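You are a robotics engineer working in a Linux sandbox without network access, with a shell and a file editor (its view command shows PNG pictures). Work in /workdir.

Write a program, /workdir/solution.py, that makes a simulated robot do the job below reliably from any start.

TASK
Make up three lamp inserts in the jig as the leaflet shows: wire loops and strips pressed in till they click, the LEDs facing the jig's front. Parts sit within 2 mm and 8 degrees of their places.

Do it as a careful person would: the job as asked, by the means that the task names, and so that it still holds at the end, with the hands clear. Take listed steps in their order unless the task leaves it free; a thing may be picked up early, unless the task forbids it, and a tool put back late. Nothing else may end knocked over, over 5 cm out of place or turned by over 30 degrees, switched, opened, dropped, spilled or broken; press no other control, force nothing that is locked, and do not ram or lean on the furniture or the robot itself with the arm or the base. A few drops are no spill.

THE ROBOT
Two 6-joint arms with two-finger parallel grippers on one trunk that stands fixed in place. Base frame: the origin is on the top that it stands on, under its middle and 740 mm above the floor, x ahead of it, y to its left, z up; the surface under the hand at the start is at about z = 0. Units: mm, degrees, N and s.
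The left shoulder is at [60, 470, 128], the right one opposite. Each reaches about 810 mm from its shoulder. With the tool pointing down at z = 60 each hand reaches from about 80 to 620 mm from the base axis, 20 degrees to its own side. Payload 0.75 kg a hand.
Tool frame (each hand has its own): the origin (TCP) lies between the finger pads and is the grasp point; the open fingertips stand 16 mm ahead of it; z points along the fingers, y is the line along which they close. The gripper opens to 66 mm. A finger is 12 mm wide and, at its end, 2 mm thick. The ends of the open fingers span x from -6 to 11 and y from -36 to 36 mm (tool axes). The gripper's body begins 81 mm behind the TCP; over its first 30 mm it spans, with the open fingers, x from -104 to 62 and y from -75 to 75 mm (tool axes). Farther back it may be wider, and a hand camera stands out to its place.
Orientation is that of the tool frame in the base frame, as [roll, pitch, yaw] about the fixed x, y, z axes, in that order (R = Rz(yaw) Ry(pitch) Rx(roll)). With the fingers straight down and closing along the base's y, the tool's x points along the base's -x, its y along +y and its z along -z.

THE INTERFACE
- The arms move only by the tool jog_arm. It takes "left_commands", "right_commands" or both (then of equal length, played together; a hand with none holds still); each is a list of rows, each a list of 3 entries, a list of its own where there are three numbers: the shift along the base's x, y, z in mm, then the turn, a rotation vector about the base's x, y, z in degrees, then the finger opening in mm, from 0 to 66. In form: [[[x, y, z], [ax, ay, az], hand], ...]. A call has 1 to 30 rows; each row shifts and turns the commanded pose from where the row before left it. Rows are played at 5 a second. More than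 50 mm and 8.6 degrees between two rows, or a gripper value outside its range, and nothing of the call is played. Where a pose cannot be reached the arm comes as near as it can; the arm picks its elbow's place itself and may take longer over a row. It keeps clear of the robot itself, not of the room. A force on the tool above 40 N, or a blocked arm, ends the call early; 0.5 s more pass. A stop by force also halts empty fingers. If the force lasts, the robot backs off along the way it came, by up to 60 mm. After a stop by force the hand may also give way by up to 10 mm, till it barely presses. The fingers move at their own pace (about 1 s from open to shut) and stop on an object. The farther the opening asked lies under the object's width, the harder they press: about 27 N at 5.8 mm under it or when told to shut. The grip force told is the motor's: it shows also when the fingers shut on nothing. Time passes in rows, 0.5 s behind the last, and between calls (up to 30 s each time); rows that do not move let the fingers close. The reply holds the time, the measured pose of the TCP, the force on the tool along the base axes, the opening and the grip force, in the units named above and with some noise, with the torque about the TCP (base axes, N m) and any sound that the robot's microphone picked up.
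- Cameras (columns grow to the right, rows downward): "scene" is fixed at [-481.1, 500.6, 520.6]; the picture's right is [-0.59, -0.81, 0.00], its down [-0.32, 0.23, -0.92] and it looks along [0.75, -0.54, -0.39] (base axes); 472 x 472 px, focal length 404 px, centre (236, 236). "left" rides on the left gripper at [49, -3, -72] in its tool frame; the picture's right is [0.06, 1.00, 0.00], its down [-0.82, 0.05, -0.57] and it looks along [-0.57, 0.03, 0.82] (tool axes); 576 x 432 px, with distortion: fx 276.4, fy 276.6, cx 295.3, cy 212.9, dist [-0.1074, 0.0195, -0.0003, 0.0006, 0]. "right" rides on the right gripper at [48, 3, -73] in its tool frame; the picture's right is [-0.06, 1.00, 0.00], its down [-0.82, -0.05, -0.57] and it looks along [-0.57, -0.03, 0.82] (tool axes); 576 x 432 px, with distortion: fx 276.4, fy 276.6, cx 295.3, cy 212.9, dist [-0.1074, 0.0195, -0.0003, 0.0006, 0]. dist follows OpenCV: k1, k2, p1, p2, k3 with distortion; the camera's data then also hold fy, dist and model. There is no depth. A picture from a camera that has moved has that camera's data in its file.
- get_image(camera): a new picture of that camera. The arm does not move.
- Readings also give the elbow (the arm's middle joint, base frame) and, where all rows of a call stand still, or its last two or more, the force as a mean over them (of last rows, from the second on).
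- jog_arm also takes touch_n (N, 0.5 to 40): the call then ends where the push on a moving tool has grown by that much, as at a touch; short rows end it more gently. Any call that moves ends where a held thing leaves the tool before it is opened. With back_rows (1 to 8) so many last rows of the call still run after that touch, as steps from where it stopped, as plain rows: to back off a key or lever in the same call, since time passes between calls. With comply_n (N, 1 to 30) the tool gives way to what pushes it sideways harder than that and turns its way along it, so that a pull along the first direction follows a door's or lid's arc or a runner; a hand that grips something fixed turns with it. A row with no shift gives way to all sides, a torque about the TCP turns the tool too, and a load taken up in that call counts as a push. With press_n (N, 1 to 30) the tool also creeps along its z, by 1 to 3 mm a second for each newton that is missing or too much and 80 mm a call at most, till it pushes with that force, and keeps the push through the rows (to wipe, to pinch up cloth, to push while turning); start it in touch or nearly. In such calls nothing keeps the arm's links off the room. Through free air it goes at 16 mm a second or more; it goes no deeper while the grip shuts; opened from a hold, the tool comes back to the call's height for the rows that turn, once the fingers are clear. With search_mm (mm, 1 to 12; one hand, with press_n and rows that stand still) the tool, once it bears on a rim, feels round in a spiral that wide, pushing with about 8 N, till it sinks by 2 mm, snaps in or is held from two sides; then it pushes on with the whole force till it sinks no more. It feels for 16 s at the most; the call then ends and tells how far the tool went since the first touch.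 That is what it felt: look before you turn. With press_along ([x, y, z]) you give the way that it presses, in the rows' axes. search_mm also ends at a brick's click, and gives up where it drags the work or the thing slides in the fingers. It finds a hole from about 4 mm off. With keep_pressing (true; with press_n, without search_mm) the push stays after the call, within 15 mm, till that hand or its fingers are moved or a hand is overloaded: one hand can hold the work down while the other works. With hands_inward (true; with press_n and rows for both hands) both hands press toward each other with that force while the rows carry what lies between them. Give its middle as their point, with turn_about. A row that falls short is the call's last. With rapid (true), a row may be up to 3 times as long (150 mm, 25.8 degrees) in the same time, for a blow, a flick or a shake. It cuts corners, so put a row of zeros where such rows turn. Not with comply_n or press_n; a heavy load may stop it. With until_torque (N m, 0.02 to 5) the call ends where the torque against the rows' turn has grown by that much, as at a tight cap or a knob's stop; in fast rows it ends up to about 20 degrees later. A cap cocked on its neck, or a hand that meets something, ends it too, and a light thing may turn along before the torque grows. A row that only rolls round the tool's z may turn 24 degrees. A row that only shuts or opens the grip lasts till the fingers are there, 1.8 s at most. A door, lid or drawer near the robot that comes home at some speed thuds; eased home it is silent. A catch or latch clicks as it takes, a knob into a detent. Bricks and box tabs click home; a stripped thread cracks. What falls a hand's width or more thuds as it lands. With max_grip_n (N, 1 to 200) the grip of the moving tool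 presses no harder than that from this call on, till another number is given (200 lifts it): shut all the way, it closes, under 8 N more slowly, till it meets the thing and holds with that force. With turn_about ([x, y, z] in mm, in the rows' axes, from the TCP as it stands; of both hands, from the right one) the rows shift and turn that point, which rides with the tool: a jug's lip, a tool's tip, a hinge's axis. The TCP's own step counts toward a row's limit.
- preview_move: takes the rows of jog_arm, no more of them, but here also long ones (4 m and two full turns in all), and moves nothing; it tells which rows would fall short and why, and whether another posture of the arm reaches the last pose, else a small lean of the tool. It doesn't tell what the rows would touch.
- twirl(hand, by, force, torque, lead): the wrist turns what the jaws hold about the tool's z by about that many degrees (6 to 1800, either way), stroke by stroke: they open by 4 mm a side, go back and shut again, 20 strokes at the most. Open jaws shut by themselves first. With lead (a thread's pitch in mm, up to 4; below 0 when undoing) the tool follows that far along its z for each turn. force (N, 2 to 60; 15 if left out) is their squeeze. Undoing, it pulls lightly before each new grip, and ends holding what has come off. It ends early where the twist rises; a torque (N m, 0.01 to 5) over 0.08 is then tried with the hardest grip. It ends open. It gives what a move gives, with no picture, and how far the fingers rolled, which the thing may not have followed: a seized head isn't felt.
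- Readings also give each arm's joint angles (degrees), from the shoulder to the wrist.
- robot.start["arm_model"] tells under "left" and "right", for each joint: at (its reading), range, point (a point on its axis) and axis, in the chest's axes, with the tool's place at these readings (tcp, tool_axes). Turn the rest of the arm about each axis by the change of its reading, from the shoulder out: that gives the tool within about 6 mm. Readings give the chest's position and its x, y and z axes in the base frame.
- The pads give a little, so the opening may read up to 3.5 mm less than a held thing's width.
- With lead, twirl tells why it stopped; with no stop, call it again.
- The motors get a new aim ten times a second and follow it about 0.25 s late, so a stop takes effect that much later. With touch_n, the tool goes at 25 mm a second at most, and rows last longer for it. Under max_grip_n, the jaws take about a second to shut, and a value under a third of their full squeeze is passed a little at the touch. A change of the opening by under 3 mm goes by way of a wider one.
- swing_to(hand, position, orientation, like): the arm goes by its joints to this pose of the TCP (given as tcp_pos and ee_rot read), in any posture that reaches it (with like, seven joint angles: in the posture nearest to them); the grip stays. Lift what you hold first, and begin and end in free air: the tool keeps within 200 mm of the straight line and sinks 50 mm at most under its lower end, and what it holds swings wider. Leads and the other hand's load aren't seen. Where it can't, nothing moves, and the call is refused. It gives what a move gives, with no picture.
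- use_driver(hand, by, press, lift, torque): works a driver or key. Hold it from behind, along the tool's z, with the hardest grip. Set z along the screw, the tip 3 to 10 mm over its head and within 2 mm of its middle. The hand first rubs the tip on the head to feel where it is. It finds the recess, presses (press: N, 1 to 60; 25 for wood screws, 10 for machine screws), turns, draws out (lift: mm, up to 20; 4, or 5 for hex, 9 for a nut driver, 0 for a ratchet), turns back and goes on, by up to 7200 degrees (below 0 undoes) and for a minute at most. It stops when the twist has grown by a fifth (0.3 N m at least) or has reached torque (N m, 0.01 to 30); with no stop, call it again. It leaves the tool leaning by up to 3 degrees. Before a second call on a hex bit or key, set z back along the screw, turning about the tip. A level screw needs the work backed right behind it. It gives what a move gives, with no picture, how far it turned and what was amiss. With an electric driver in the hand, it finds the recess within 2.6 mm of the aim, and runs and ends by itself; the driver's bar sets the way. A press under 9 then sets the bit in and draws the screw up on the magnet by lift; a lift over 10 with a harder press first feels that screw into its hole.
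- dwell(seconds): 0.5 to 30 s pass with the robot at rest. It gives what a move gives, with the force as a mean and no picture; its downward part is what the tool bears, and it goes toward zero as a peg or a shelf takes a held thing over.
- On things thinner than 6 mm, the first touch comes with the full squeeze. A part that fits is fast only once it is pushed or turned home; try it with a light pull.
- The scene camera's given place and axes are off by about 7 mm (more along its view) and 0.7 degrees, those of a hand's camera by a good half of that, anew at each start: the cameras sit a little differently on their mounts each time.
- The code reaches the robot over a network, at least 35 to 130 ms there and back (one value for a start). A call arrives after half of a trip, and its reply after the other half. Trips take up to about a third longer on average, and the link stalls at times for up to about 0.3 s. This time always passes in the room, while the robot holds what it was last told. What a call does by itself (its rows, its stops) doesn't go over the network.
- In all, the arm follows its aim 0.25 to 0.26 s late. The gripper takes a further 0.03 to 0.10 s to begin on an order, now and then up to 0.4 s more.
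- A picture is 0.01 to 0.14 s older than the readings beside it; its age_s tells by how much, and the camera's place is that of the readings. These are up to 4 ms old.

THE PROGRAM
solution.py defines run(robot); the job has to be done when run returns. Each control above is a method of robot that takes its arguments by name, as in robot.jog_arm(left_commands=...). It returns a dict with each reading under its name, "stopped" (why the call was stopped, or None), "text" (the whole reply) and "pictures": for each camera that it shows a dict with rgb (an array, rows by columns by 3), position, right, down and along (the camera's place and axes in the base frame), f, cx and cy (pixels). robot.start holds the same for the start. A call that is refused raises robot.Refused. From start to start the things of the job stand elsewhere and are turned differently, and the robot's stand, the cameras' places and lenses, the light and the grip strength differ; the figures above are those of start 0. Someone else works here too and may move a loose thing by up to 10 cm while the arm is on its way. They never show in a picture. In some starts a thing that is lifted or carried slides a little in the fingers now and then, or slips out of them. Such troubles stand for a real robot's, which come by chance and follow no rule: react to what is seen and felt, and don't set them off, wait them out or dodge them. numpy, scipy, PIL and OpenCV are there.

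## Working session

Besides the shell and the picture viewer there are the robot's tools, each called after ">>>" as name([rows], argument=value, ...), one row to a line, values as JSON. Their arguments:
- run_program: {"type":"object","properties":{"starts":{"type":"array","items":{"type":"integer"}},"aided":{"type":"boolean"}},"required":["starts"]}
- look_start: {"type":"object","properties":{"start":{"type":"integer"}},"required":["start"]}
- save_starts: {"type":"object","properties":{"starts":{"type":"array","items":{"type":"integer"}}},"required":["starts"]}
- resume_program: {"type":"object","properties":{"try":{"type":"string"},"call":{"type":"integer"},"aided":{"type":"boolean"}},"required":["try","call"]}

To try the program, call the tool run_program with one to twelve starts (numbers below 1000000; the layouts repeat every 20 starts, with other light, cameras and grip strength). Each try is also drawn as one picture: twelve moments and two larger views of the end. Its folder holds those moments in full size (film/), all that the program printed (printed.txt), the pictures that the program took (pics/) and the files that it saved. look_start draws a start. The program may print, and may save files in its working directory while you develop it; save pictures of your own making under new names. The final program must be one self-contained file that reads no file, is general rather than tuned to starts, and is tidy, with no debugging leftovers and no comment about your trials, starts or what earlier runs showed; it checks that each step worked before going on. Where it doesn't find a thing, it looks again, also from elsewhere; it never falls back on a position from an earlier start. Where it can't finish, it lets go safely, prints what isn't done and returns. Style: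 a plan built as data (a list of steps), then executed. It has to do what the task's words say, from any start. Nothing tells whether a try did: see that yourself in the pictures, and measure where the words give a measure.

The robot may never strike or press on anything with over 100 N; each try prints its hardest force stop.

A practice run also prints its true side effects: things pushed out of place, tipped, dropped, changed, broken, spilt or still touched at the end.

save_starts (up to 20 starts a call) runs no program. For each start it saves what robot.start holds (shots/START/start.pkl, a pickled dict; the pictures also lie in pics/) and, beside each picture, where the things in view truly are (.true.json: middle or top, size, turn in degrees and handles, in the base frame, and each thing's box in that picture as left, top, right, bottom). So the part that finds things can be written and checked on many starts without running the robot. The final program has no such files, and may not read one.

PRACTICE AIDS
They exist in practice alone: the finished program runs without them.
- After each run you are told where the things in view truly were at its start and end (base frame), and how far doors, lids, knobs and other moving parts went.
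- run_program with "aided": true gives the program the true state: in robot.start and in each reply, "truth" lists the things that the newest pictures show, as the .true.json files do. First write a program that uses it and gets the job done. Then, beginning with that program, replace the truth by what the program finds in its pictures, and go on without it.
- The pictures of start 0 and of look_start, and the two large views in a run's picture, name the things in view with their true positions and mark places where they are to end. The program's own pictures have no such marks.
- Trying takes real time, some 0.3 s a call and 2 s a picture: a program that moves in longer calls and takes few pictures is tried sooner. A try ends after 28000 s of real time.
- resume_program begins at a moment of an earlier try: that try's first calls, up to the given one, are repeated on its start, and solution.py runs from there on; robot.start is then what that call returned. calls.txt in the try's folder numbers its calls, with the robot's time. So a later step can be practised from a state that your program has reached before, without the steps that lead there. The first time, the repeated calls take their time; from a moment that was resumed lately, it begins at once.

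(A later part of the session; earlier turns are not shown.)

```bash
cd /workdir && cat src/e_room.py src/f_belief.py src/g_arm.py
```

```text
# ---------------------------------------------------------------- room to move

def box(x0, x1, y0, y1, z0, z1):
    """A box is the pose of its middle, with its half sizes in the last row."""
    result = pose(((x0 + x1) / 2, (y0 + y1) / 2, (z0 + z1) / 2))
    result[3, :3] = (x1 - x0) / 2, (y1 - y0) / 2, (z1 - z0) / 2
    return result


def placed(at, boxes):
    """Boxes as they stand when their frame is at that pose, or at each of an array of poses."""
    boxes = np.reshape(boxes, (-1, 4, 4))
    frames = boxes.copy()
    frames[:, 3, :3] = 0
    result = at[..., None, :, :] @ frames
    result[..., 3, :3] = boxes[:, 3, :3]
    return result


def gaps(first, second):
    """The widest gap along any separating axis between each box of one array and its partner in the other."""
    back = np.swapaxes(first[:, :3, :3], 1, 2)
    r, t = back @ second[:, :3, :3], back @ (second[:, :3, 3:] - first[:, :3, 3:])
    size, a, b = np.abs(r), first[:, 3, :3, None], second[:, 3:, :3]
    faces = np.maximum((np.abs(t) - a - (size * b).sum(2, keepdims=True)).max((1, 2)),
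                       (np.abs((r * t).sum(1)) - b[:, 0] - (size * a).sum(1)).max(1))
    i, j = [1, 2, 0], [2, 0, 1]
    edges = (np.abs(t[:, j] * r[:, i] - t[:, i] * r[:, j]) - a[:, i] * size[:, j] - a[:, j] * size[:, i]
             - b[..., i] * size[..., j] - b[..., j] * size[..., i])
    sines = np.sqrt(np.maximum(1 - r * r, 1e-4))
    return np.maximum(faces, np.where(sines > 0.05, edges / sines, -np.inf).max((1, 2)))


def nearest(first, second, limit):
    """The least gap, up to a limit, between two sets of boxes, for each of several scenes."""
    def span(boxes):
        return (np.abs(boxes[..., :3, :3]) * boxes[..., 3:, :3]).sum(-1)

    apart = np.abs(first[:, :, None, :3, 3] - second[:, None, :, :3, 3]) - span(first)[:, :, None] - span(second)[:, None]
    scene, one, other = np.nonzero(apart.max(-1) < limit)
    result = np.full(len(first), float(limit))
    np.minimum.at(result, scene, gaps(first[scene, one], second[scene % len(second), other]))
    return result


def hand_boxes(opening):
    half = opening / 2
    return [box(-24, 24, -40, 40, -130, -100), box(-28, 28, -75, 75, -102, -78), box(-106, -24, -26, 26, -142, -78),
            box(24, 64, -14, 14, -100, -60), box(-22, 30, -half - 24, half + 24, -78, -45),
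            box(-17, 20, -half - 18, half + 18, -45, -22), box(-12, 15, -half - 12, half + 12, -22, -4),
            box(-6, 10, -half - 6, half + 6, -4, 8)]


ARM_BOXES = {1: [box(-22, 22, -24, 24, 110, 270), box(-22, 88, -50, 50, 262, 326)],
             2: [box(-24, 24, -50, 50, -25, 60), box(-16, 16, -24, 24, 60, 150), box(-19, 19, -42, 42, 150, 200)],
             3: [box(-22, 22, -38, 38, -100, 20)],
             4: [box(-36, 24, -32, 32, 0, 70)]}
ROBOT_BOXES = np.concatenate(
    [[box(-48, 48, -48, 48, 0, 70)], placed(pose((0, 0, 95), turn(Y * -18.5)), box(-30, 30, -30, 30, -40, 900))]
    + [placed(flat(x, y, 0, yaw), [box(-102, 102, -43, 43, 0, 14), box(-68, 68, -30, 30, 0, 90), box(-48, 48, -25, 25, 0, 175)])
       for x, y, _ in SHOULDER.values() for yaw in (0, 45, 90, 135)]
    + [placed(flat(x, y), box(-300, -90, -80, 80, 0, 75)) for x, y, _ in SHOULDER.values()])
SWEEP = np.array([9.0, 9.0, 8.0, 5.0, 6.0, 4.0])


def between(path, step=12.0):
    """Postures along a path of joint angles, so close that no point of the arm goes much over a step between two."""
    path = np.asarray(path, float)
    gone = np.r_[0, np.cumsum(np.linalg.norm(np.diff(path, axis=0) * SWEEP, axis=1) + 1e-9)]
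    marks = np.union1d(gone, np.arange(0, gone[-1], step))
    return np.stack([np.interp(marks, gone, angles) for angles in path.T], 1)


class Room:
    """The obstacles to one arm, whose hand and load take up the given boxes."""
    AMPLE = 30.0

    def __init__(self, side, obstacles, hand):
        self.side, self.obstacles, self.hand = side, np.asarray(obstacles)[None], hand

    def clearance(self, postures):
        """The least gap in each posture; below zero where the arm collides or a joint leaves its range."""
        postures = np.reshape(postures, (-1, 6))
        frames = links(self.side, postures)
        arm = np.concatenate([placed(frames[n], boxes) for n, boxes in ARM_BOXES.items()], 1)
        hand = placed(frames[5], self.hand)
        room = nearest(np.concatenate([arm, hand], 1), self.obstacles, self.AMPLE)
        own = nearest(hand[:, 1:], arm[:, :-1], 15.0) * self.AMPLE / 15.0
        return np.where(in_range(postures) < 0, -1.0, np.minimum(room, own))

    def route(self, start, goal):
        """A path of postures with as much clearance as can be found, or None."""
        ends, chance = np.array([start, goal]), np.random.default_rng(0)
        at_ends = self.clearance(ends)
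        for wanted, gain, tries in ((24, 0.12, 150), (14, 0.04, 400), (7, 0.0, 1500)):
            def free(postures):
                away = np.linalg.norm((postures[:, None] - ends) * SWEEP, axis=2)
                needed = at_ends - 2 + np.maximum(gain * away, np.minimum(0.15 * away, 6 - at_ends))
                return self.clearance(postures) >= np.minimum(needed.min(1), wanted)

            path = grow(start, goal, free, chance, tries)
            if path is not None:
                return shorten(path, free, chance)
        return None


def grow(start, goal, free, chance, tries):
    """Grows a random tree from each end until they meet."""
    def extend(tree, target, reach):
        postures, parents = tree
        nearest_one = int(np.argmin(np.linalg.norm((np.array(postures) - target) * SWEEP, axis=1)))
        line = between([postures[nearest_one], target])[1:]
        good = int(np.cumprod(free(line[:reach])).sum())
        if good:
            postures.append(line[good - 1])
            parents.append(nearest_one)
        return good == len(line), good > 0

    def back(tree):
        node, path = len(tree[0]) - 1, []
        while node >= 0:
            path.append(tree[0][node])
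            node = tree[1][node]
        return path

    if free(between([start, goal])).all():
        return [start, goal]
    trees = [([start], [-1]), ([goal], [-1])]
    for attempt in range(tries):
        mine, other = trees[attempt % 2], trees[1 - attempt % 2]
        middle = mine[0][chance.integers(len(mine[0]))] if attempt % 4 < 2 else start + (goal - start) * chance.random()
        target = np.clip(middle + chance.normal(size=6) * (20, 25, 25, 25, 25, 35), LOWEST, HIGHEST)
        if extend(mine, target, 20)[1] and extend(other, mine[0][-1], None)[0]:
            return back(trees[0])[::-1] + back(trees[1])[1:]
    return None


def shorten(path, free, chance):
    """Cuts corners of a path, in all joints or in some."""
    for attempt in range(60):
        path = between(path, 60.0)
        first, last = np.sort(chance.choice(len(path), 2, replace=False))
        part = path[first:last + 1]
        line = np.linspace(part[0], part[-1], len(part))
        cut = line[[0, -1]] if attempt % 2 else np.where(chance.random(6) < 0.5, line, part)
        if free(between(cut)).all():
            path = np.concatenate([path[:first], cut, path[last + 1:]])
        bends = np.linalg.norm(np.diff(np.diff(path, axis=0) / (1e-9 + np.linalg.norm(
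            np.diff(path, axis=0), axis=1, keepdims=True)), axis=0), axis=1)
        path = path[np.r_[True, bends > 1e-3, True]]
    return path


# ---------------------------------------------------------------- what is known of the arms and the things

class Belief:
    """A Kalman filter over corrections to the joint readings, the cameras' mounts and the poses of things."""

    def __init__(self):
        self.mean, self.doubt = np.zeros(0), np.zeros((0, 0))

    def add(self, sigmas):
        count = len(sigmas)
        self.mean, self.doubt = np.pad(self.mean, (0, count)), np.pad(self.doubt, (0, count))
        index = np.arange(len(self.mean) - count, len(self.mean))
        self.loosen(index, sigmas)
        return index

    def loosen(self, index, sigmas):
        self.doubt[index, index] += np.square(sigmas)

    def relation(self, first, second):
        """The pose of the second frame in the first, and how it changes with each correction."""
        at, slopes = inv(first.at) @ second.at, np.zeros((6, len(self.mean)))
        for n in np.setxor1d(first.depends, second.depends):
            self.mean[n] += 0.01
            slopes[:, n] = twist_of(inv(at) @ inv(first.at) @ second.at) / 0.01
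            self.mean[n] -= 0.01
        return at, slopes

    def expect(self, first, second):
        """The pose of the second frame in the first, and its covariance."""
        at, slopes = self.relation(first, second)
        return at, slopes @ self.doubt @ slopes.T

    def learn(self, first, second, measured, noise, gate=45.0):
        """Takes in a measured pose of the second frame in the first, unless it is too much of a surprise."""
        before = self.mean.copy()
        for _ in range(3):
            at, slopes = self.relation(first, second)
            surprise = twist_of(inv(at) @ measured) + slopes @ (self.mean - before)
            weight = np.linalg.inv(slopes @ self.doubt @ slopes.T + noise)
            gain = self.doubt @ slopes.T @ weight
            self.mean = before + gain @ surprise
        if surprise @ weight @ surprise > gate:
            self.mean = before
            return False
        self.doubt = self.doubt - gain @ slopes @ self.doubt
        self.doubt = (self.doubt + self.doubt.T) / 2
        return True


class Frame:
    """An uncertain pose in the frame of a parent, or in the base frame."""

    def __init__(self, belief, local, sigmas, parent=None):
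        self.belief = belief
        self.put(local, sigmas, parent)

    def put(self, local, sigmas, parent=None):
        self.nominal, self.index, self.parent = local, self.belief.add(sigmas), parent

    @property
    def local(self):
        return self.nominal @ nudge(self.belief.mean[self.index])

    @property
    def at(self):
        return self.local if self.parent is None else self.parent.at @ self.local

    @property
    def depends(self):
        return self.index if self.parent is None else np.r_[self.parent.depends, self.index]


# ---------------------------------------------------------------- moving an arm

SIGNS = {"left": np.array([-1, 1, 1, -1, 1, -1]), "right": np.ones(6)}
SCATTER = np.array([0.1, 0.1, 0.16, 0.1, 0.1, 0.0])
SAG = np.array([0, 0.12, 0.16, 0.19, 0, 0])
STIFFNESS = np.array([0.75, 4.6, 3.96, 0.175, 0.65, 0.18])
MOST_BIAS = np.array([0.5, 0.6, 1.3, 0.7, 0.6, 0.6])
WIDE, TIP = 66.0, np.array([3.65, 0.0, 16.0])
# tolerances for the place (mm) and the turn (degrees) of a point of the tool, along the base's axes
FINE, FAIR, ROUGH = np.array([(0.4, 0.4, 1.0, 1.5, 1.5, 1.0), (0.8, 0.8, 0.9, 1.5, 1.5, 1.2), (1.5, 1.5, 2.0, 2.0, 2.0, 2.0)])
JOINT_SETS = np.array(list(itertools.product((0, 1), repeat=6)))[1:]


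class Trouble(Exception):
    """A step didn't go as it should."""


def tool_in(reply, side):
    return pose(reply[side + "_tcp_pos"], Rotation.from_euler("xyz", reply[side + "_ee_rot"], degrees=True).as_matrix())


def joints_in(reply, side):
    """The joint angles that agree best with the told angles and the told pose, which are both rounded."""
    told = np.delete(reply[side + "_joint angles"], 2) * SIGNS[side]
    tool, rough, weights = tool_in(reply, side), forward(side, told), np.repeat([20.0, 15.0], 3)
    effect = jacobian(side, told) * weights[:, None]
    off = np.r_[tool[:3, 3] - rough[:3, 3], turn_of(tool[:3, :3] @ rough[:3, :3].T)] * weights
    return told + np.linalg.solve(effect.T @ effect + 900 * np.eye(6), effect.T @ off)


class Posture:
    """An arm at one moment. `read` holds the joint angles that the motors tell, `joints` those taken for true."""

    def __init__(self, belief, side, depends, read):
        self.belief, self.side, self.depends = belief, side, depends
        self.note(read)

    def note(self, read):
        self.read, self.levers = read, jacobian(self.side, read)[2]

    def offsets(self, levers):
        constant, sag = self.belief.mean[self.depends].reshape(2, 6)
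        return constant + sag * levers

    def as_read(self, joints):
        return joints - self.offsets(jacobian(self.side, joints)[2])

    @property
    def joints(self):
        return self.read + self.offsets(self.levers)

    @property
    def at(self):
        return forward(self.side, self.joints)


class Arm(Posture):
    """One arm. Each joint comes to rest `droop` degrees short of its aim, give or take the `play` of its friction.

    To the list `sounds` it adds 1 for each part that is heard to click in, and -1 for each that pops out.
    """

    def __init__(self, robot, belief, sounds, side):
        super().__init__(belief, side, belief.add([1.2] * 6 + [0, 0.03, 0.04, 0.08, 0.08, 0]), joints_in(robot.start, side))
        self.robot, self.opening, self.bias, self.grasp, self.sounds = robot, WIDE, np.zeros(6), None, sounds
        self.take(robot.start)
        self.aim = self.last_look = self.read
        mount = inv(tool_in(robot.start, side)) @ View(robot.start["pictures"][side]).read
        self.camera = Frame(belief, mount, (5, 5, 5, 0.4, 0.4, 0.4), self)
        self.pinch = Frame(belief, pose(TIP), np.zeros(6), self)

    @property
    def play(self):
        return np.array([0.28, 0.1 + 0.06 * abs(self.levers[1]), 0.44, 0.15, 0.11, 0.2])

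    @property
    def droop(self):
        return self.bias + SAG * self.levers

    def note_droop(self, sense, gain):
        """Learns from the last move, in which each joint went up (1), down (-1) or stayed (0)."""
        lead = self.aim - self.read - self.droop
        lead = lead - np.where(sense == 0, np.clip(lead, -self.play, self.play), sense * self.play)
        self.bias = np.clip(self.bias + gain * lead, -MOST_BIAS, MOST_BIAS)

    def take(self, reply):
        self.reply = reply
        self.note(joints_in(reply, self.side))
        self.width, self.squeeze = reply[self.side + "_gripper_width"], reply[self.side + "_finger_force"]
        self.sounds += [-1 if sound == "pop" else 1 for sound in re.findall("snap|click|pop", str(reply.get("heard")))]
        DEBUG(1 if reply.get("heard") or reply["stopped"] else 9, "heard", reply.get("heard"), reply["stopped"])
        if reply["stopped"]:
            self.aim = self.read
            raise Trouble(f"the {self.side} arm was stopped: {reply['stopped']}")

    def call(self, control, **arguments):
        try:
            return getattr(self.robot, control)(**arguments)
        except self.robot.Refused as refusal:
            raise Trouble(f"{control} was refused: {refusal}") from None

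    def swing(self, aim):
        """Gives the joints these aims, whatever they were before."""
        tool = forward(self.side, aim)
        angles = Rotation.from_matrix(tool[:3, :3]).as_euler("xyz", degrees=True)
        reply = self.call("swing_to", hand=self.side, position=tool[:3, 3].tolist(), orientation=angles.tolist(),
                          like=np.insert(aim * SIGNS[self.side], 2, 0).tolist())
        self.aim = aim
        self.take(reply)

    def send(self, aims):
        """Plays one row for each of these joint aims."""
        for first in range(0, len(aims), 30):
            part = np.array([self.aim, *aims[first:first + 30]])
            tools = forward(self.side, part)
            rows = [[(b[:3, 3] - a[:3, 3]).tolist(), turn_of(b[:3, :3] @ a[:3, :3].T).tolist(), float(self.opening)]
                    for a, b in zip(tools, tools[1:])]
            reply = self.call("jog_arm", **{self.side + "_commands": rows})
            self.aim = part[-1]
            self.take(reply)

    def follow(self, path, pace=1.0):
        """Goes along a path of true joint angles that begins where the arm is, starting and ending gently."""
        path = between(path, 3.0)
        goal = self.as_read(path[-1]) + self.bias + SAG * jacobian(self.side, path[-1])[2]
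        shift = np.linspace(self.read + self.droop - path[0], goal - path[-1], len(path))
        play, aims = self.play, [self.aim]
        slack = np.clip(self.aim - self.read - self.droop, -play, play)
        for step, target in zip(np.diff(path, axis=0), (path + shift)[1:]):
            slack = np.clip(slack + 6 * step, -play, play)
            aims.append(target + slack)
        tools = forward(self.side, np.array(aims))
        shifts = np.linalg.norm(np.diff(tools[:, :3, 3], axis=0), axis=1)
        turns = np.linalg.norm(np.diff(tools[:, :3, :3], axis=0), axis=(1, 2)) * np.degrees(1) / np.sqrt(2)
        gone = np.r_[0, np.cumsum(np.maximum(shifts / 44, turns / 8) / pace + 1e-9)]
        speeds = np.ones(2) * 0.35
        while speeds.sum() < gone[-1]:
            count = np.arange(1, len(speeds) + 2)
            speeds = np.minimum(1, 0.35 * np.minimum(count, count[::-1]))
        marks = np.cumsum(speeds) * gone[-1] / speeds.sum()
        aims = np.stack([np.interp(marks, gone, angles) for angles in np.transpose(aims)], 1)
        self.arrive(aims, slack)
        self.note_droop(np.sign(slack) * (np.abs(path[-1] - path[max(len(path) - 10, 0)]) > 3 * play), 0.5)

    def arrive(self, aims, slack):
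        """The robot ignores a very small change of its aim, so the last row is made to roll the tool a little."""
        aims, sense = np.array(aims), 1 if slack[5] >= 0 else -1
        aims[-1, 5] += sense * self.play[5] - slack[5]
        aims[-2, 5] = aims[-1, 5] - sense * max(1.3, sense * (aims[-1, 5] - aims[-2, 5]))
        self.send(aims)

    def glide(self, tool, pace=0.4):
        """Goes straight to a pose of the tool."""
        here = self.at
        shift, spin = tool[:3, 3] - here[:3, 3], turn_of(tool[:3, :3] @ here[:3, :3].T)
        tools = [pose(here[:3, 3] + shift * share, turn(spin * share) @ here[:3, :3]) for share in np.linspace(0, 1, 9)]
        path = inverse(self.side, np.array(tools))
        if in_range(path).min() < -4 or np.abs(np.diff(path, axis=0)).max() > 25:
            raise Trouble(f"the {self.side} arm can't go straight on")
        self.follow(path, pace)

    def error(self, tool, point):
        here = self.at
        return np.r_[apply(tool, point) - apply(here, point), turn_of(tool[:3, :3] @ here[:3, :3].T)]

    def advance(self, steps, free=True):
        """Turns the joints by small angles. Those that are to stay are aimed at the middle of their play."""
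        before, slack = self.read, np.sign(steps) * self.play
        aim = self.read + self.droop + steps + slack
        self.arrive([(self.aim + aim) / 2, aim], slack)
        if free:
            self.note_droop(np.sign(self.read - before) * (np.abs(self.read - before) > 0.08), 0.3)
        DEBUG(2, "      dq", steps, "got", self.read - before, "bias", self.bias)

    def steps_for(self, move, point, tolerance):
        """Joint turns for a small move of a point of the tool. Each joint that turns adds scatter, so few do."""
        effect = jacobian(self.side, self.joints, point) / tolerance[:, None]
        wanted, effects = move / tolerance, effect * JOINT_SETS[:, None]
        steps = np.linalg.solve(effects.transpose(0, 2, 1) @ effects + 0.05 * np.eye(6), (wanted @ effects)[..., None])[..., 0]
        scatter = SCATTER * JOINT_SETS * np.linalg.norm(effect, axis=0)
        return steps[np.argmin(np.square(steps @ effect.T - wanted).sum(1) + 0.6 * np.square(scatter).sum(1))]

    def shoulder_turn(self, joints, point, height):
        """The turn of the shoulder alone that raises a point of the tool by that much."""
        return np.eye(6)[1] * height / jacobian(self.side, joints, point)[2, 1]

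    def settle(self, tool, point, tolerance, tries=8):
        """Brings a point of the tool to where it is in that pose, unless something is in the way."""
        if norm(self.error(tool, point)[:3]) > 12:
            self.glide(tool, 0.3)
        bias, gaps = self.bias, []
        while np.abs((off := self.error(tool, point)) / tolerance).max() > 1 and len(gaps) < tries:
            DEBUG(2, "    step", off)
            gaps.append(norm(off[:3]))
            if len(gaps) > 2 and min(gaps[-3:]) > max(3.5, 0.75 * gaps[-3]):
                self.bias = bias
                raise Trouble(f"something is in the {self.side} hand's way")
            self.advance(self.steps_for(off, point, tolerance))
        DEBUG(2, "   settled", off, len(gaps))

    def push(self, steps, force, point):
        """Turns the joints by small angles and has a point of the tool push with about that force beyond."""
        bearing = np.degrees(force @ jacobian(self.side, self.joints, point)[:3]) / 1000 / STIFFNESS
        slack = np.sign(steps) * self.play
        aim = self.read + self.droop + steps + slack + bearing
        self.arrive([(self.aim + aim) / 2, aim], slack)

    def set_opening(self, opening):
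        self.opening = opening
        self.send([self.aim])

    def photo(self):
        return Photo(self, self.call("get_image", camera=self.side)["pictures"][self.side])


class Photo(View):
    """A view from the camera of an arm at rest. Its pose follows what is learnt about the arm later on."""

    def __init__(self, arm, shot):
        super().__init__(shot)
        self.arm, self.width, self.inside = arm, arm.width, self.usable
        self.posture, self.depends = Posture(arm.belief, arm.side, arm.depends, arm.read), arm.camera.depends
        self.hide()

    @property
    def at(self):
        return self.posture.at @ self.arm.camera.local

    def hide(self, bodies=()):
        """Leaves out the pixels that the hand's own fingers cover, and those of these (shape, pose) pairs."""
        self.usable, camera = self.inside, inv(self.at)
        for shape, at, margin in [(finger_shape(self.width), self.posture.at, 3), *((*body, 5) for body in bodies)]:
            hidden = rasterise(apply(camera @ at, shape.quads), self.f, self.centre, *self.size)[0] >= 0
            self.usable = self.usable & (cv2.dilate(hidden.astype(np.uint8), np.ones((margin, margin), np.uint8)) == 0)

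    @cached_property
    def features(self):
        """Maps of how much bluer than the table a pixel is, and whether it is pale or of the table's colour."""
        logs = np.log(np.maximum(cv2.GaussianBlur(self.image, (0, 0), 1.0), 0.02))
        sample = logs[::4, ::4][self.usable[::4, ::4]]
        tint = sample[:, 2] - sample[:, 0]
        red, green, blue = np.moveaxis(logs - np.median(sample[tint <= np.percentile(tint, 25)], 0), -1, 0)
        tint = blue - red

        def ramp(values, none, full):
            return np.clip((values - none) / (full - none), 0, 1)

        maps = {"blue": ramp(tint, 0, 0.6), "wood": ramp(tint, 0.18, 0.1) * ramp(red, -0.6, -0.45),
                "pale": ramp(tint, 0.08, 0.24) * ramp(green - (red + blue) / 2, -0.13, -0.07) * ramp(blue, 0.05, 0.3)}
        return {name: np.where(self.usable, values, np.nan).astype(np.float32) for name, values in maps.items()}
```

```bash
cd /workdir && cat src/h_things.py src/i_bench.py
```

```text
# ---------------------------------------------------------------- the things of the job, and how to find them

CELL = 4.0
GRID = np.stack(np.meshgrid(np.arange(-160, 860, CELL), np.arange(-640, 880, CELL), [0.0], indexing="ij"), -1)[:, :, 0]
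STANDING = (25, 25, 0.2, 0.1, 0.1, 6)


class Kind:
    """A shape, the boxes to keep clear of, and pairs of points at which a feature is high and low.

    The size that it has in a picture tells its distance to within the share `ranging`.
    A match counts if it explains the share `least` of the edges.
    """

    def __init__(self, name, shape, boxes, feature=None, probes=(), height=0.0, ranging=0.002, least=0.3):
        self.name, self.shape, self.boxes = name, shape, np.reshape(boxes, (-1, 4, 4))
        self.feature, self.probes, self.height, self.ranging, self.least = feature, np.array(probes, float), height, ranging, least


def rim_probes(high, low, z, count):
    return np.stack([circle(high, z, count)[1:], circle(low, z, count)[1:]], 1)


def around_seats(seats, probes):
    return np.concatenate([apply(seat, probes) for seat in seats])


def leaflet_probes():
    def on_face(up, y):
        return 0.454 * up, y, 0.891 * up

    foot = [(on_face(9, y), (-8, y, 0)) for y in np.linspace(-195, 195, 9)]
    sides = [(on_face(up, 203 * sign), on_face(up, 218 * sign)) for up in (9, 45, 90, 160, 230, 288) for sign in (1, -1)]
    return foot + sides + [(on_face(288, y), on_face(306, y)) for y in np.linspace(-195, 195, 5)]


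RING = Kind("ring", ring_shape(), [])
JIG = Kind("jig", plate_shape(), [box(-52, 44, -140, 140, -12, 7)], "blue",
           around_seats(RINGS, np.concatenate([rim_probes(24.5, 14, 5, 6), rim_probes(24.5, 35, 5, 7)])), BOARD_TOP)
LOOP_RACK = Kind("loop rack", rack_shape((52, 74.7), (3.42, 10.63), (1.1, 8.4), 5.28, LOOP_HOLDERS),
                 [box(-52, 52, -75, 75, -12, 6)], "blue",
                 around_seats(LOOP_HOLDERS, [((0, y / 8, 5), (x, y, 5)) for x, y in ((22, 0), (-22, 0), (0, 26), (0, -26))]), BOARD_TOP)
STRIP_RACK = Kind("strip rack", rack_shape((24, 85), (4.75, 9.85), (1.6, 6.45), 29.7, STRIP_HOLDERS),
                  [box(-24, 24, -85, 85, -12, 0), box(-5, 5, -68, 68, 0, 30)], "blue",
                  around_seats(STRIP_HOLDERS, [((0, 0, 14), (x, y, 14)) for x, y in ((24, 0), (-24, 0), (0, 29), (0, -29))]),
                  BOARD_TOP, 0.03)
LEAFLET = Kind("leaflet", leaflet_shape(),
               [*placed(pose(rotation=turn(Y * -63)), box(-5, 302, -218, 218, -70, 6)), box(50, 200, -218, 218, 0, 60)],
               "pale", leaflet_probes())
CAP = Kind("cap", cap_shape(), [box(-21, 25, -19, 19, 0, 4), box(-15, 15, -13, 13, 0, 13), box(-4, 4, -8, 8, 0, 21.5)], "pale",
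           np.concatenate([rim_probes(17, 30, 4, 12), rim_probes(8, 34, 4, 5)]))
LOOP = Kind("loop", loop_shape(), [box(-2, 2, -8, 8, 0, 25)])
STRIP = Kind("strip", strip_shape(), [box(-3, 3, -6, 6, 0, 90), box(-7, 7, -11, 11, 90, 292)], ranging=0.02, least=0.2)


class Thing(Frame):
    """`slot` is a part's place in its rack, `home` tells that it is fitted and checked, `misses` lists grasps that failed."""
    home, misses = False, ()

    def __init__(self, kind, belief, local, sigmas, parent=None):
        super().__init__(belief, local, sigmas, parent)
        self.kind, self.slot = kind, local


def layer(photo, feature, height, farthest=750.0):
    """A feature of a photo as it shows on the grid at one height; NaN where it doesn't."""
    points = apply(inv(photo.at), GRID + Z * height)
    pixels = photo.pixels(points).astype(np.float32)
    pixels[(points[..., 2] < 30) | (np.linalg.norm(points, axis=-1) > farthest)] = -9
    return cv2.remap(photo.features[feature], pixels, None, cv2.INTER_NEAREST, borderValue=np.nan)


def votes(photo, kind, yaws):
    """For each yaw and each place on the grid, the mean contrast between a kind's probes."""
    layers = {z: layer(photo, kind.feature, z + kind.height) for z in np.unique(kind.probes[..., 2])}
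    margin = int(np.linalg.norm(kind.probes[..., :2], axis=-1).max() / CELL) + 2
    layers = {z: np.pad(values, margin, constant_values=np.nan) for z, values in layers.items()}
    result = np.zeros((len(yaws), *GRID.shape[:2]), np.float32)
    for total, yaw in zip(result, yaws):
        corners = np.rint(apply(flat(0, 0, 0, yaw), kind.probes)[..., :2] / CELL).astype(int) + margin
        for pair, heights in zip(corners, kind.probes[..., 2]):
            high, low = (layers[z][x:x + GRID.shape[0], y:y + GRID.shape[1]] for (x, y), z in zip(pair, heights))
            total += cv2.patchNaNs(high - low, 0)
    return result / len(kind.probes)


def peaks(scores, yaws, height, count):
    """The best scores and their poses, no two close together."""
    best, found = scores.max(0), []
    for _ in range(count):
        x, y = np.unravel_index(best.argmax(), best.shape)
        found.append((float(best[x, y]), flat(*GRID[x, y, :2], height, yaws[scores[:, x, y].argmax()])))
        best[max(x - 7, 0):x + 8, max(y - 7, 0):y + 9] = 0
    return found


def covered(boxes, margin):
    """The places on the grid that lie under any of these boxes, if it comes near the table."""
    result = np.zeros(GRID.shape[:2], bool)
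    for each in boxes:
        result |= (np.abs((GRID + 5 * Z - each[:3, 3]) @ each[:3, :3]) < each[3, :3] + margin).all(-1)
    return result


def extent(photo, shape, at):
    """How large a shape shows in a photo, in pixels, and the share of it that can be used."""
    points = apply(at, shape.corners[::3])
    pixels = np.rint(photo.pixels(points)).astype(int)
    inside = (points[:, 2] > 20) & (pixels >= 0).all(1) & (pixels < photo.size).all(1)
    if not inside.any():
        return 0.0, 0.0
    span = np.ptp(np.clip(pixels[points[:, 2] > 20], 0, photo.size), axis=0)
    return float(np.sqrt(span.prod())), photo.usable[pixels[inside, 1], pixels[inside, 0]].sum() / len(points)


def variants(photo, shape, guess, doubt, step):
    """Poses, `step` pixels apart, along the way in which a doubt changes a shape's look the most, shifts aside."""
    corners, axes = shape.corners[::3], np.linalg.cholesky(doubt + 1e-6 * np.eye(6))
    flows = np.array([photo.pixels(apply(guess @ nudge(0.1 * axis), corners)) for axis in axes.T])
    flows = (flows - photo.pixels(apply(guess, corners))) * 10 / np.sqrt(len(corners))
    ways, sizes, _ = np.linalg.svd((flows - flows.mean(1, keepdims=True)).reshape(6, -1), full_matrices=False)
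    count = min(int(3.5 * sizes[0] / step), 6)
    return [guess @ nudge(axes @ ways[:, 0] * n * step / sizes[0]) for n in range(-count, count + 1)]


def locate(photo, shape, guess, doubt, around=(), showing=0.2):
    """Matches a shape, if that share of it shows in a photo, first sliding and turning it about if the guess is too vague."""
    size, share = extent(photo, shape, guess)
    if share < showing:
        return Match(guess)
    fine, starts = max(1.0, size / 120), [guess]
    reach = 3 * np.sqrt(np.trace(doubt[:3, :3]) / 2) * photo.f / max(guess[2, 3], 50)
    turned = variants(photo, shape, guess, doubt, 2 * fine)
    if reach > 2.5 * fine or len(turned) > 1:
        slid = [slide(photo, shape, each, min(reach + 2, 70), fine * (1.6 if size > 60 else 1), around) for each in turned]
        starts.append(max(slid, key=lambda each: each[1])[0])
    shrinks = (2 * fine, fine) if size > 50 else (fine,)
    return max((match(photo, shape, guess, 6 * doubt + spread(*[0.4] * 6), shrinks, around, start) for start in starts),
               key=lambda found: found.score)


def noise_of(found, kind):
    """The covariance of a match, with what the model's flaws add."""
    far, axes = norm(found.at[:3, 3]), found.at[:3, :3]
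    sight = axes.T @ found.at[:3, 3] / far
    flaws = spread(*[0.08 + 0.0007 * far] * 3, *[0.15 + 25 / np.sqrt(found.area + 1)] * 3)
    flaws[:3, :3] += np.outer(sight, sight) * (far * (kind.ranging + 0.25 / np.sqrt(found.area + 1))) ** 2
    return np.linalg.inv(found.information + np.eye(6) * 1e-4) + flaws


# ---------------------------------------------------------------- the bench as a whole

DOWN = np.diag([-1.0, 1.0, -1.0])
ALOFT, TABLE = 350.0, box(-2000, 2000, -2000, 2000, -100, 0)
# side, bearing and distance from the shoulder, lean of the tool, and its roll
LOOKOUTS = [("left", -45, 380, 30, 150), ("left", -10, 260, 0, 45), ("left", -50, 320, 0, -45),
            ("right", 60, 330, 10, 0), ("right", 40, 260, 0, 0), ("right", 30, 380, 30, -150),
            ("left", -60, 340, 10, 0), ("left", 0, 260, 30, -150), ("left", -75, 300, 0, -90),
            ("right", 70, 380, 15, -150), ("left", -20, 400, 25, 90), ("left", -40, 260, 0, 120)]
# each fixture, what stands in it, where, and how loosely
FIXTURES = [(JIG, RING, RINGS, (0.2, 0.2, 0.1, 0.1, 0.1, 0.3)), (LOOP_RACK, LOOP, LOOP_HOLDERS, (0.5, 0.7, 0.1, 2, 4, 2)),
            (STRIP_RACK, STRIP, STRIP_HOLDERS, (0.7, 0.4, 0.1, 1.6, 1, 2))]
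NEXT_WORKPLACE = [box(-90, 400, -700, -190, 0, 110), box(110, 400, -700, -230, 0, 280)]
# how much the errors of the joints' readings change as an arm moves, and when it has gone astray
WANDER, ASTRAY = np.array([(0.5, 0.5, 0.7, 1.3, 1.3, 1.3), (0.2, 0.2, 0.25, 0.4, 0.4, 0.4)])
# how far a part may be from where it is taken to be: just pinched and sliding (the tool's axes), and in its seat
PINCHED, SLID, SEATED = np.array([(0.6, 0.15, 0.6, 0.6, 1.5, 0.6), (1.0, 0.05, 1.0, 0.2, 2.0, 0.2), (0.4, 0.4, 0.5, 1, 1, 2)])
RESTS = {"left": (-10, 260, 0, 0), "right": (15, 260, 0, 0)}


def aloft(side, bearing, distance, lean, roll):
    facing = turn(Z * bearing)
    return pose(SHOULDER[side] * [1, 1, 0] + facing @ (distance, 0, ALOFT), facing @ turn(Y * -lean) @ DOWN @ turn(Z * roll))


class Bench:
    """The two arms and all that is known of the things around them."""

    def __init__(self, robot):
        self.belief, self.sounds = Belief(), []
        self.arms = {side: Arm(robot, self.belief, self.sounds, side) for side in SHOULDER}
        self.things, self.photos, self.lost, self.surveyed = [], [], [], False
        self.walls = [box(-900, 900, 595, 900, 0, 900)]
        self.unknown = [box(240, 900, -900, 900, 30, 305), box(-900, 900, -900, 900, 30, 100)]

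    def all(self, kind):
        return [thing for thing in self.things if thing.kind is kind]

    def add(self, kind, local, sigmas, parent=None):
        self.things.append(Thing(kind, self.belief, local, sigmas, parent))
        return self.things[-1]

    def loose(self, kind):
        """The parts of a kind that lie on the table or stand in their rack."""
        return [part for part in self.all(kind) if part.parent is None or getattr(part.parent, "kind", None) in (LOOP_RACK, STRIP_RACK)]

    def forget(self, part):
        self.lost.append((part.kind, part.at[:3, 3] * [1, 1, 0]))
        self.things.remove(part)

    def held(self, arm):
        return next((thing for thing in self.things if thing.parent is arm.pinch), None)

    def loaded(self):
        return [arm for arm in self.arms.values() if self.held(arm)]

    # ---- moving

    def other(self, arm):
        return next(each for each in self.arms.values() if each is not arm)

    def obstacles(self, without=()):
        """The boxes of all that stands still."""
        boxes = [placed(thing.at, thing.kind.boxes) for thing in self.things if thing not in without]
        return np.concatenate([ROBOT_BOXES, self.walls + self.unknown, *boxes])

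    def room(self, arm, others=None):
        """What an arm has to keep clear of, with the other arm where it is or in each of some postures."""
        other, held = self.other(arm), self.held(arm)
        frames = links(other.side, np.reshape(other.joints if others is None else others, (-1, 6)))
        boxes = [placed(frames[n], parts).reshape(-1, 4, 4) for n, parts in {**ARM_BOXES, 5: self.hand(other)}.items()]
        return Room(arm.side, np.concatenate([self.obstacles([held]), [TABLE], *boxes]), self.hand(arm))

    def hand(self, arm):
        held = self.held(arm)
        return [*hand_boxes(arm.opening), *(placed(inv(arm.at) @ held.at, held.kind.boxes) if held else ())]

    def make_room(self, arm, *tools):
        """Parks the other arm if it is near any of these poses of an arm."""
        postures = inverse(arm.side, np.array(tools))
        if (self.room(arm).clearance(postures) < np.minimum(self.room(arm, []).clearance(postures), 20)).any():
            self.park(self.other(arm))

    def reach(self, arm, tool):
        """Takes the tool to a pose by a free way. Tells whether there is one."""
        room, goal = self.room(arm), inverse(arm.side, tool)
        path = room.route(arm.joints, goal) if room.clearance(goal)[0] >= 0 else None
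        if path is not None:
            arm.follow(path)
        return path is not None

    def travel(self, arm, tool):
        if not self.reach(arm, tool):
            self.park(self.other(arm))
            if not self.reach(arm, tool):
                raise Trouble(f"the {arm.side} arm has no free way")

    def rise(self, arm):
        """Takes a hand straight up over all that stands on the bench, leaning it outward as far as that takes."""
        here, across = arm.at, turn(Z * arm.joints[0]) @ Y
        tools = [pose((*here[:2, 3], max(here[2, 3], ALOFT)), turn(-across * lean) @ here[:3, :3]) for lean in range(0, 60, 10)]
        arm.glide(max(tools, key=lambda tool: min(in_range(inverse(arm.side, tool)), 12)), 0.7)

    def look_out(self, side, *lookout):
        self.travel(self.arms[side], aloft(side, *lookout))
        return self.arms[side].photo()

    def park(self, arm):
        rest = aloft(arm.side, *RESTS[arm.side])
        if np.abs(inverse(arm.side, rest) - arm.joints).max() > 8:
            self.reach(arm, rest)

    def vantage(self, arm, place, height, bearing, distances, others=None):
        """A pose from which a free hand's camera sees a place, or None.

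        It looks from about `height` degrees over the place and `bearing` degrees to either side of its x axis.
        """
        heading, lean, roll, aside, distance = np.array(list(itertools.product(
            range(0, 360, 15), range(0, 81, 10), (0, 180), (12, 25, 38), distances)), float).T
        tools = about(2, heading) @ about(1, -lean) @ pose(rotation=DOWN) @ about(2, roll)
        sights = (tools @ about(1, -aside))[:, :3, 2]
        tools[:, :3, 3] = place[:3, 3] - sights * distance[:, None] - tools[:, :3, :3] @ arm.camera.local[:3, 3]
        joints, seen = inverse(arm.side, tools), -sights @ place[:3, :3]
        over = np.degrees(np.arcsin(np.clip(seen[:, 2], -1, 1))) - height
        beside = np.degrees(np.abs(np.arctan2(seen[:, 1], seen[:, 0]))) - bearing
        cost = distance / 40 + np.square(over / 12) + np.square(beside / 20) + np.linalg.norm(joints - arm.joints, axis=1) / 150
        likely = np.flatnonzero((in_range(joints) > 5) & (np.abs(over - 3) < 20) & (np.abs(beside) < 51))
        gap = self.room(arm, others).clearance(joints[likely])
        if not (gap > 18).any():
            return None
        best = likely[np.argmin(np.where(gap > 18, cost[likely] - gap / 8, np.inf))]
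        DEBUG(1, "vantage", distance[best], over[best] + height, beside[best] + bearing, lean[best], roll[best], aside[best], gap[likely == best], joints[best])
        return tools[best]

    def outlooks(self, place):
        """Photos of the table round a place, from ever new sides."""
        for arm in self.arms.values():
            arm.opening = arm.opening if self.held(arm) else WIDE
        arms = sorted(self.arms.values(), key=lambda arm: norm(place - SHOULDER[arm.side]))
        self.park(arms[1])
        toward = SHOULDER[arms[0].side] - place
        sides = np.degrees(np.arctan2(toward[1], toward[0])) + np.array([0, 100, -100, 180])
        plans = [(arm, flat(*place, yaw)) for arm in arms for yaw in sides] + [(self.arms[each[0]], each) for each in LOOKOUTS]
        for arm, aim in plans:
            tool = aloft(*aim) if isinstance(aim, tuple) else self.vantage(arm, aim, 65, 0, (280, 340, 400))
            if tool is not None and self.reach(arm, tool):
                self.look(arm, *self.all(JIG))
                yield self.photo

    # ---- seeing

    def scenery(self, photo, shape, at, without=()):
        """The other things that show near a shape, with their poses in the camera's frame."""
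        def bounds(points):
            pixels = photo.pixels(points)
            return pixels.min(0), pixels.max(0)

        (low, high), camera, bodies = bounds(apply(at, shape.corners)), inv(photo.at), []
        for thing in self.things:
            if thing not in without and thing.kind is not LEAFLET:
                there = camera @ thing.at
                points = apply(there, thing.kind.shape.corners)
                first, last = bounds(points)
                if points[:, 2].max() > 20 and (first < high + 8).all() and (last > low - 8).all():
                    bodies.append((thing.kind.shape, there))
        return bodies

    def match_thing(self, photo, thing, least):
        """Matches a thing, with all that is fixed to it, where it is expected. The better the match, the more it may surprise."""
        fixed = [part for part in self.things if part.parent is thing and (part.kind is RING or part.kind is LOOP and part.home)]
        shape = Shape(thing.kind.shape.height).join(thing.kind.shape, np.eye(4))
        for part in fixed:
            shape.join(part.kind.shape, part.nominal)
        other = self.other(photo.arm)
        loads = [part for part in map(self.held, self.loaded()) if part is not thing]
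        photo.hide([(finger_shape(other.width), other.at), *((part.kind.shape, part.at) for part in loads)])
        guess, doubt = self.belief.expect(photo, thing)
        around = self.scenery(photo, shape, guess, [thing, *fixed, *loads])
        found = locate(photo, shape, guess, doubt, around, 0.2 if np.trace(doubt[:3, :3]) > 4 else 0.08)
        gate = np.interp(found.score - thing.kind.least, (0, 0.35), (10, 45))
        good = found.score > least and self.belief.learn(photo, thing, found.at, noise_of(found, thing.kind), gate)
        DEBUG(3, "measure", photo, thing, guess, doubt, found, good)
        return good

    def measure(self, photo, thing):
        """Learns where a thing is from a photo, searching farther if it isn't where expected. Tells whether it was seen."""
        if self.match_thing(photo, thing, thing.kind.least):
            return True
        doubt = self.belief.doubt.copy()
        self.belief.loosen(photo.arm.depends[:6], ASTRAY)
        if thing.parent in [arm.pinch for arm in self.arms.values()]:
            self.belief.loosen(thing.parent.index, SLID * 3)
        elif thing.kind in (CAP, LOOP, STRIP):
            self.belief.loosen(thing.index, SEATED * 3)
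        if self.match_thing(photo, thing, thing.kind.least + 0.2):
            return True
        self.belief.doubt = doubt
        return False

    def look(self, arm, *things):
        """Takes a photo and measures these things in it. Tells for each whether it was there."""
        self.photo = arm.photo()
        for each in self.arms.values():
            gone, each.last_look = np.abs(each.read - each.last_look), each.read
            self.belief.loosen(each.depends[:6], 0.02 + 0.015 * np.sqrt(gone) + 0.003 * norm(gone) * WANDER)
        return [self.measure(self.photo, thing) for thing in things]

    def calibrate_mount(self, arm, photos):
        found = fit_fingers(photos, photos[0].width, inv(arm.camera.local))
        if found is None or not self.belief.learn(arm.camera, arm, found, spread(0.3, 0.1, 0.35, 0.15, 0.25, 0.15)):
            raise Trouble(f"the {arm.side} camera doesn't show its fingers")
        for photo in photos:
            photo.hide()

    def find_fixture(self, kind, parts, seats, sigmas):
        """Looks for a fixture in the photos, and adds it with the parts that stand in it."""
        yaws, whole = np.arange(-40, 41, 4), Shape().join(kind.shape, np.eye(4))
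        for seat in seats if parts is RING else ():
            whole.join(parts.shape, seat)

        def seek(photo, guess, doubt):
            return locate(photo, whole, guess, doubt, [(parts.shape, guess @ seat) for seat in seats if parts is not RING])

        hints = [(score, at, photo) for photo in self.photos for score, at in peaks(votes(photo, kind, yaws), yaws, kind.height, 2)]
        tried = [(score, seek(photo, inv(photo.at) @ at, spread(4, 4, 8, 1.2, 1.2, 2)), at, photo)
                 for score, at, photo in sorted(hints, key=lambda hint: -hint[0])[:4]]
        score, found, at, photo = max(tried, key=lambda each: each[0] * each[1].score)
        DEBUG(1, kind.name, [(round(t[0], 2), round(t[1].score, 2), t[2][:2, 3]) for t in tried])
        if score < 0.2 or found.score < 0.25:
            return
        fixture = self.add(kind, at, STANDING)
        for seat in seats:
            self.add(parts, seat, sigmas, fixture)
        self.belief.learn(photo, fixture, found.at, noise_of(found, kind))
        for other in self.photos:
            if other is not photo and extent(other, whole, inv(other.at) @ fixture.at)[1] > 0.55:
                found = seek(other, *self.belief.expect(other, fixture))
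                if found.score > 0.3:
                    self.belief.learn(other, fixture, found.at, noise_of(found, kind))

    def find_leaflet(self):
        yaws = np.arange(-36, 37, 2)
        score, at = peaks(sum(votes(photo, LEAFLET, yaws) for photo in self.photos), yaws, 0, 1)[0]
        DEBUG(1, "leaflet", score)
        if score > 0.6:
            self.add(LEAFLET, at, STANDING)

    def find_walls(self):
        """Takes all that lies beyond the table's far and left edges for walls."""
        wood = np.array([layer(photo, "wood", 0) for photo in self.photos])
        seen, wooden = (~np.isnan(wood)).sum(0), np.nansum(wood, 0)
        xs, ys = GRID[:, 0, 0], GRID[0, :, 1]

        def edge(places, seen, wooden):
            return places[(wooden > 0.45 * seen) & (wooden > 12)].max(initial=595)

        left = edge(ys, seen[xs > 150][:100].sum(0), wooden[xs > 150][:100].sum(0))
        far = edge(xs, seen[:, (ys > 330) & (ys < left)].sum(1), wooden[:, (ys > 330) & (ys < left)].sum(1))
        self.walls = [box(-900, 1200, left + 4, 1200, 0, 900), box(far + 4, 1200, -1200, 1200, 0, 900)]

    def recognise_cap(self, photo, near, without=()):
        """Matches a cap that stands near a place, whichever way it is turned."""
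        camera, reach = inv(photo.at), 9 * photo.f / norm(near - photo.at[:3, 3])
        around = self.scenery(photo, CAP.shape, camera @ pose(near), without)
        shrink = max(1.0, extent(photo, CAP.shape, camera @ pose(near))[0] / 40)
        slid = [slide(photo, CAP.shape, camera @ flat(*near, yaw), reach, shrink, around) for yaw in range(0, 360, 15)]
        first, second = sorted(slid, key=lambda each: -each[1])[:2]
        guesses = first[0], first[0] @ flat(0, 0, 0, 180), second[0]
        return max((locate(photo, CAP.shape, guess, spread(0.5, 0.5, 0.5, 0.5, 0.5, 4), around) for guess in guesses),
                   key=lambda found: found.score)

    def find_caps(self, photos):
        """Adds the caps on the table that show in these photos and aren't known yet."""
        taken = covered(self.obstacles(), 12)
        hints = [(score, at[:3, 3], photo) for photo in photos for score, at in peaks(votes(photo, CAP, [0]) * ~taken, [0], 0, 4)]
        hints.sort(key=lambda hint: norm(hint[1] - hint[2].at[:3, 3]) / max(hint[0], 0.01))
        for score, near, photo in hints:
            if score > 0.35 and len(self.all(CAP)) < 3 and all(norm(cap.at[:3, 3] - near) > 35 for cap in self.all(CAP)):
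                found = self.recognise_cap(photo, near)
                DEBUG(1, "cap", round(score, 2), round(found.score, 2), (photo.at @ found.at)[:3, 3], yaw_of(photo.at @ found.at))
                if found.score > 0.68:
                    self.belief.learn(photo, self.add(CAP, flat(*near, yaw_of(photo.at @ found.at)), STANDING), found.at, noise_of(found, CAP))

    def survey(self):
        """Looks over the bench from one lookout after another, until all that the job needs is found."""
        for arm in self.arms.values():
            arm.swing(arm.read)
        for arm in self.arms.values():
            self.rise(arm)
        for lookout in LOOKOUTS[:6]:
            self.photos.append(self.look_out(*lookout))
        for arm in self.arms.values():
            self.calibrate_mount(arm, [photo for photo in self.photos if photo.arm is arm])
        fresh = self.photos
        for lookout in [*LOOKOUTS[6:], None]:
            for fixture in FIXTURES:
                if not self.all(fixture[0]):
                    self.find_fixture(*fixture)
            if not self.all(LEAFLET):
                self.find_leaflet()
            self.find_walls()
            self.find_caps(fresh)
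            if lookout is None or len(self.all(CAP)) == 3 and all(self.all(kind) for kind in (JIG, LOOP_RACK, STRIP_RACK, LEAFLET)):
                break
            fresh = [self.look_out(*lookout)]
            self.photos = self.photos + fresh
        missing = [kind.name for kind in (JIG, LOOP_RACK, STRIP_RACK, LEAFLET) if not self.all(kind)]
        if missing:
            raise Trouble("not found: " + ", ".join(missing))
        self.unknown, self.surveyed = list(placed(self.all(LOOP_RACK)[0].at, NEXT_WORKPLACE)), True
```

```bash
cd /workdir && cat src/j_grasps.py
```

```text
# ---------------------------------------------------------------- choosing a hand and a grasp

STANDOFF = 35.0


class Grasp:
    """A pose of the tool in a part's frame, with the middle of the fingers' ends at `tip`.

    The tool leans about the line along which it closes; a positive lean puts its camera beneath.
    With a skew it comes at the part that much askew, and the fingers may turn the part as they shut.
    """

    def __init__(self, yaw, lean, tip, width, cost, skew=0):
        self.tool = pose(tip, turn(Z * yaw) @ turn(Y * -lean) @ DOWN) @ pose(-TIP)
        self.coming = flat(0, 0, 0, skew) @ self.tool
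        self.width, self.opening, self.skew, self.cost = width, width + 14 + 2 * (skew != 0), skew, cost + (skew / 5) ** 2

    def holds(self, width):
        return max(self.width - 3.5, 0.14 * self.width) < width < self.width + 1.5 + 0.25 * abs(self.skew)


class Handling:
    """How a part is held and put in.

    It meets its holder's funnel `mouth` mm above its seat and is through it at `throat`. It takes up to `push` N.
    """

    def __init__(self, grasps, lift, mouth, throat, push, clicks):
        self.grasps, self.lift, self.mouth, self.throat, self.push, self.clicks = grasps, lift, mouth, throat, push, clicks


def dip(lean):
    return 5 * abs(np.sin(np.radians(lean)))


SKEWS = (0, 12, -12, 20, -20)
# across the cap's tower, along it, and along its block: yaws, the lowest height of the fingers, width, cost and skews
CAP_HOLDS = [((90, 270), 14.2, 6.36, 0.2, SKEWS), ((0, 180), 14.2, 15.18, 2.0, SKEWS), ((0, 180), 6.0, 25.5, 0.0, (0,))]
HANDLING = {
    CAP: Handling([Grasp(yaw, lean, Z * (low + dip(lean)), width, ((lean - 5) / 25) ** 2 + cost, skew)
                   for yaws, low, width, cost, skews in CAP_HOLDS for yaw in yaws for skew in skews
                   for lean in (*range(-50, 51, 10), 55, 60, 68)], 30, 6.5, 4.0, 6, False),
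    LOOP: Handling([Grasp(yaw, lean, Z * 17.4, 1.9, ((lean - 15) / 20) ** 2)
                    for yaw in (90, 270) for lean in range(-30, 51, 5)], 30, 5.9, 4.1, 12, True),
    STRIP: Handling([Grasp(yaw, lean, turn(Z * yaw) @ (2.5, 0, height), 1.8, ((lean - 60) / 15) ** 2 + ((height - 50) / 20) ** 2)
                     for yaw in (90, 270) for lean in range(60, 77, 4) for height in range(48, 80, 5)], 40, 8.5, 6.5, 12, True)}
STOWING = Handling([], 40, 29.7, 27.0, 6, False)


def backed(tool, distance):
    return tool @ pose(-Z * distance)


def effort(bench, arm, kind, at, part=None):
    """How awkward each of a kind's grasps is for an arm, to take a part or to leave one at a pose; infinite where it won't do."""
    handling = HANDLING[kind]
    tools = at @ np.array([grasp.coming if part else grasp.tool for grasp in handling.grasps])
    joints = inverse(arm.side, np.array([tools, pose(Z * handling.lift) @ tools, backed(tools, STANDOFF)]))
    margin = np.where(np.ptp(joints, axis=0).max(1) < 50, in_range(joints).min(0), -1)
    near = [thing for thing in bench.things if thing.kind is not LEAFLET and norm((thing.at - at)[:2, 3]) < 30]
    obstacles = np.concatenate([bench.obstacles([part, *near, *map(bench.held, bench.arms.values())]), [TABLE]])
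    openings, gap = np.array([grasp.opening for grasp in handling.grasps]), np.full(len(tools), -1.0)
    for opening in np.unique(openings[margin > 0]):
        these = (margin > 0) & (openings == opening)
        gap[these] = Room(arm.side, obstacles, hand_boxes(opening)).clearance(joints[:, these]).reshape(3, -1).min(0)
    cost = (np.square(np.maximum(0, 14 - margin) / 7) + np.square(np.maximum(0, 16 - gap) / 5)
            + np.square(np.maximum(0, 62 - joints[0, :, 2]) / 12))
    return np.where(gap > 2, cost, np.inf)


class Way:
    """An arm and a grasp that take a part to a pose."""

    def __init__(self, cost, arm, part, grasp, goal):
        self.cost, self.arm, self.part, self.grasp, self.goal = cost, arm, part, grasp, goal


def choose(bench, parts, goals, extras=None):
    """The least awkward way to take one of these parts to one of these poses, each of which may have an extra cost."""
    kind, ways = parts[0].kind, []
    grasps, extras = HANDLING[kind].grasps, np.zeros(len(goals)) if extras is None else extras
    for arm in bench.arms.values():
        leaving = [effort(bench, arm, kind, goal) + extra for goal, extra in zip(goals, extras)]
        for part in parts:
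            taking = effort(bench, arm, kind, part.at, part) + [grasp.cost + 6 * part.misses.count(grasp) for grasp in grasps]
            ways += [Way((taking + cost).min(), arm, part, grasps[(taking + cost).argmin()], goal) for cost, goal in zip(leaving, goals)]
    return min(ways, key=lambda way: way.cost)


def free_spots(bench):
    """Places on the table near the jig with room for a cap and a hand."""
    jig, taken = bench.all(JIG)[0].at[:3, 3], covered(bench.obstacles(), 55)
    places = GRID[::12, ::12][~taken[::12, ::12]]
    return sorted(places, key=lambda place: norm(place - jig - (-110, 150, 0)))[:8]


def choose_stopover(bench, caps, goal):
    """The least awkward way to take a cap to a free spot, from which a new grasp takes it on to a pose."""
    spots = [flat(*place, yaw) for place in free_spots(bench) for yaw in range(0, 360, 45)]
    costs = np.array([grasp.cost for grasp in HANDLING[CAP].grasps])
    leaving = {arm: effort(bench, arm, CAP, goal) + costs for arm in bench.arms.values()}
    onward = [min((effort(bench, arm, CAP, spot) + cost).min() for arm, cost in leaving.items()) for spot in spots]
    return choose(bench, caps, spots, onward)
```

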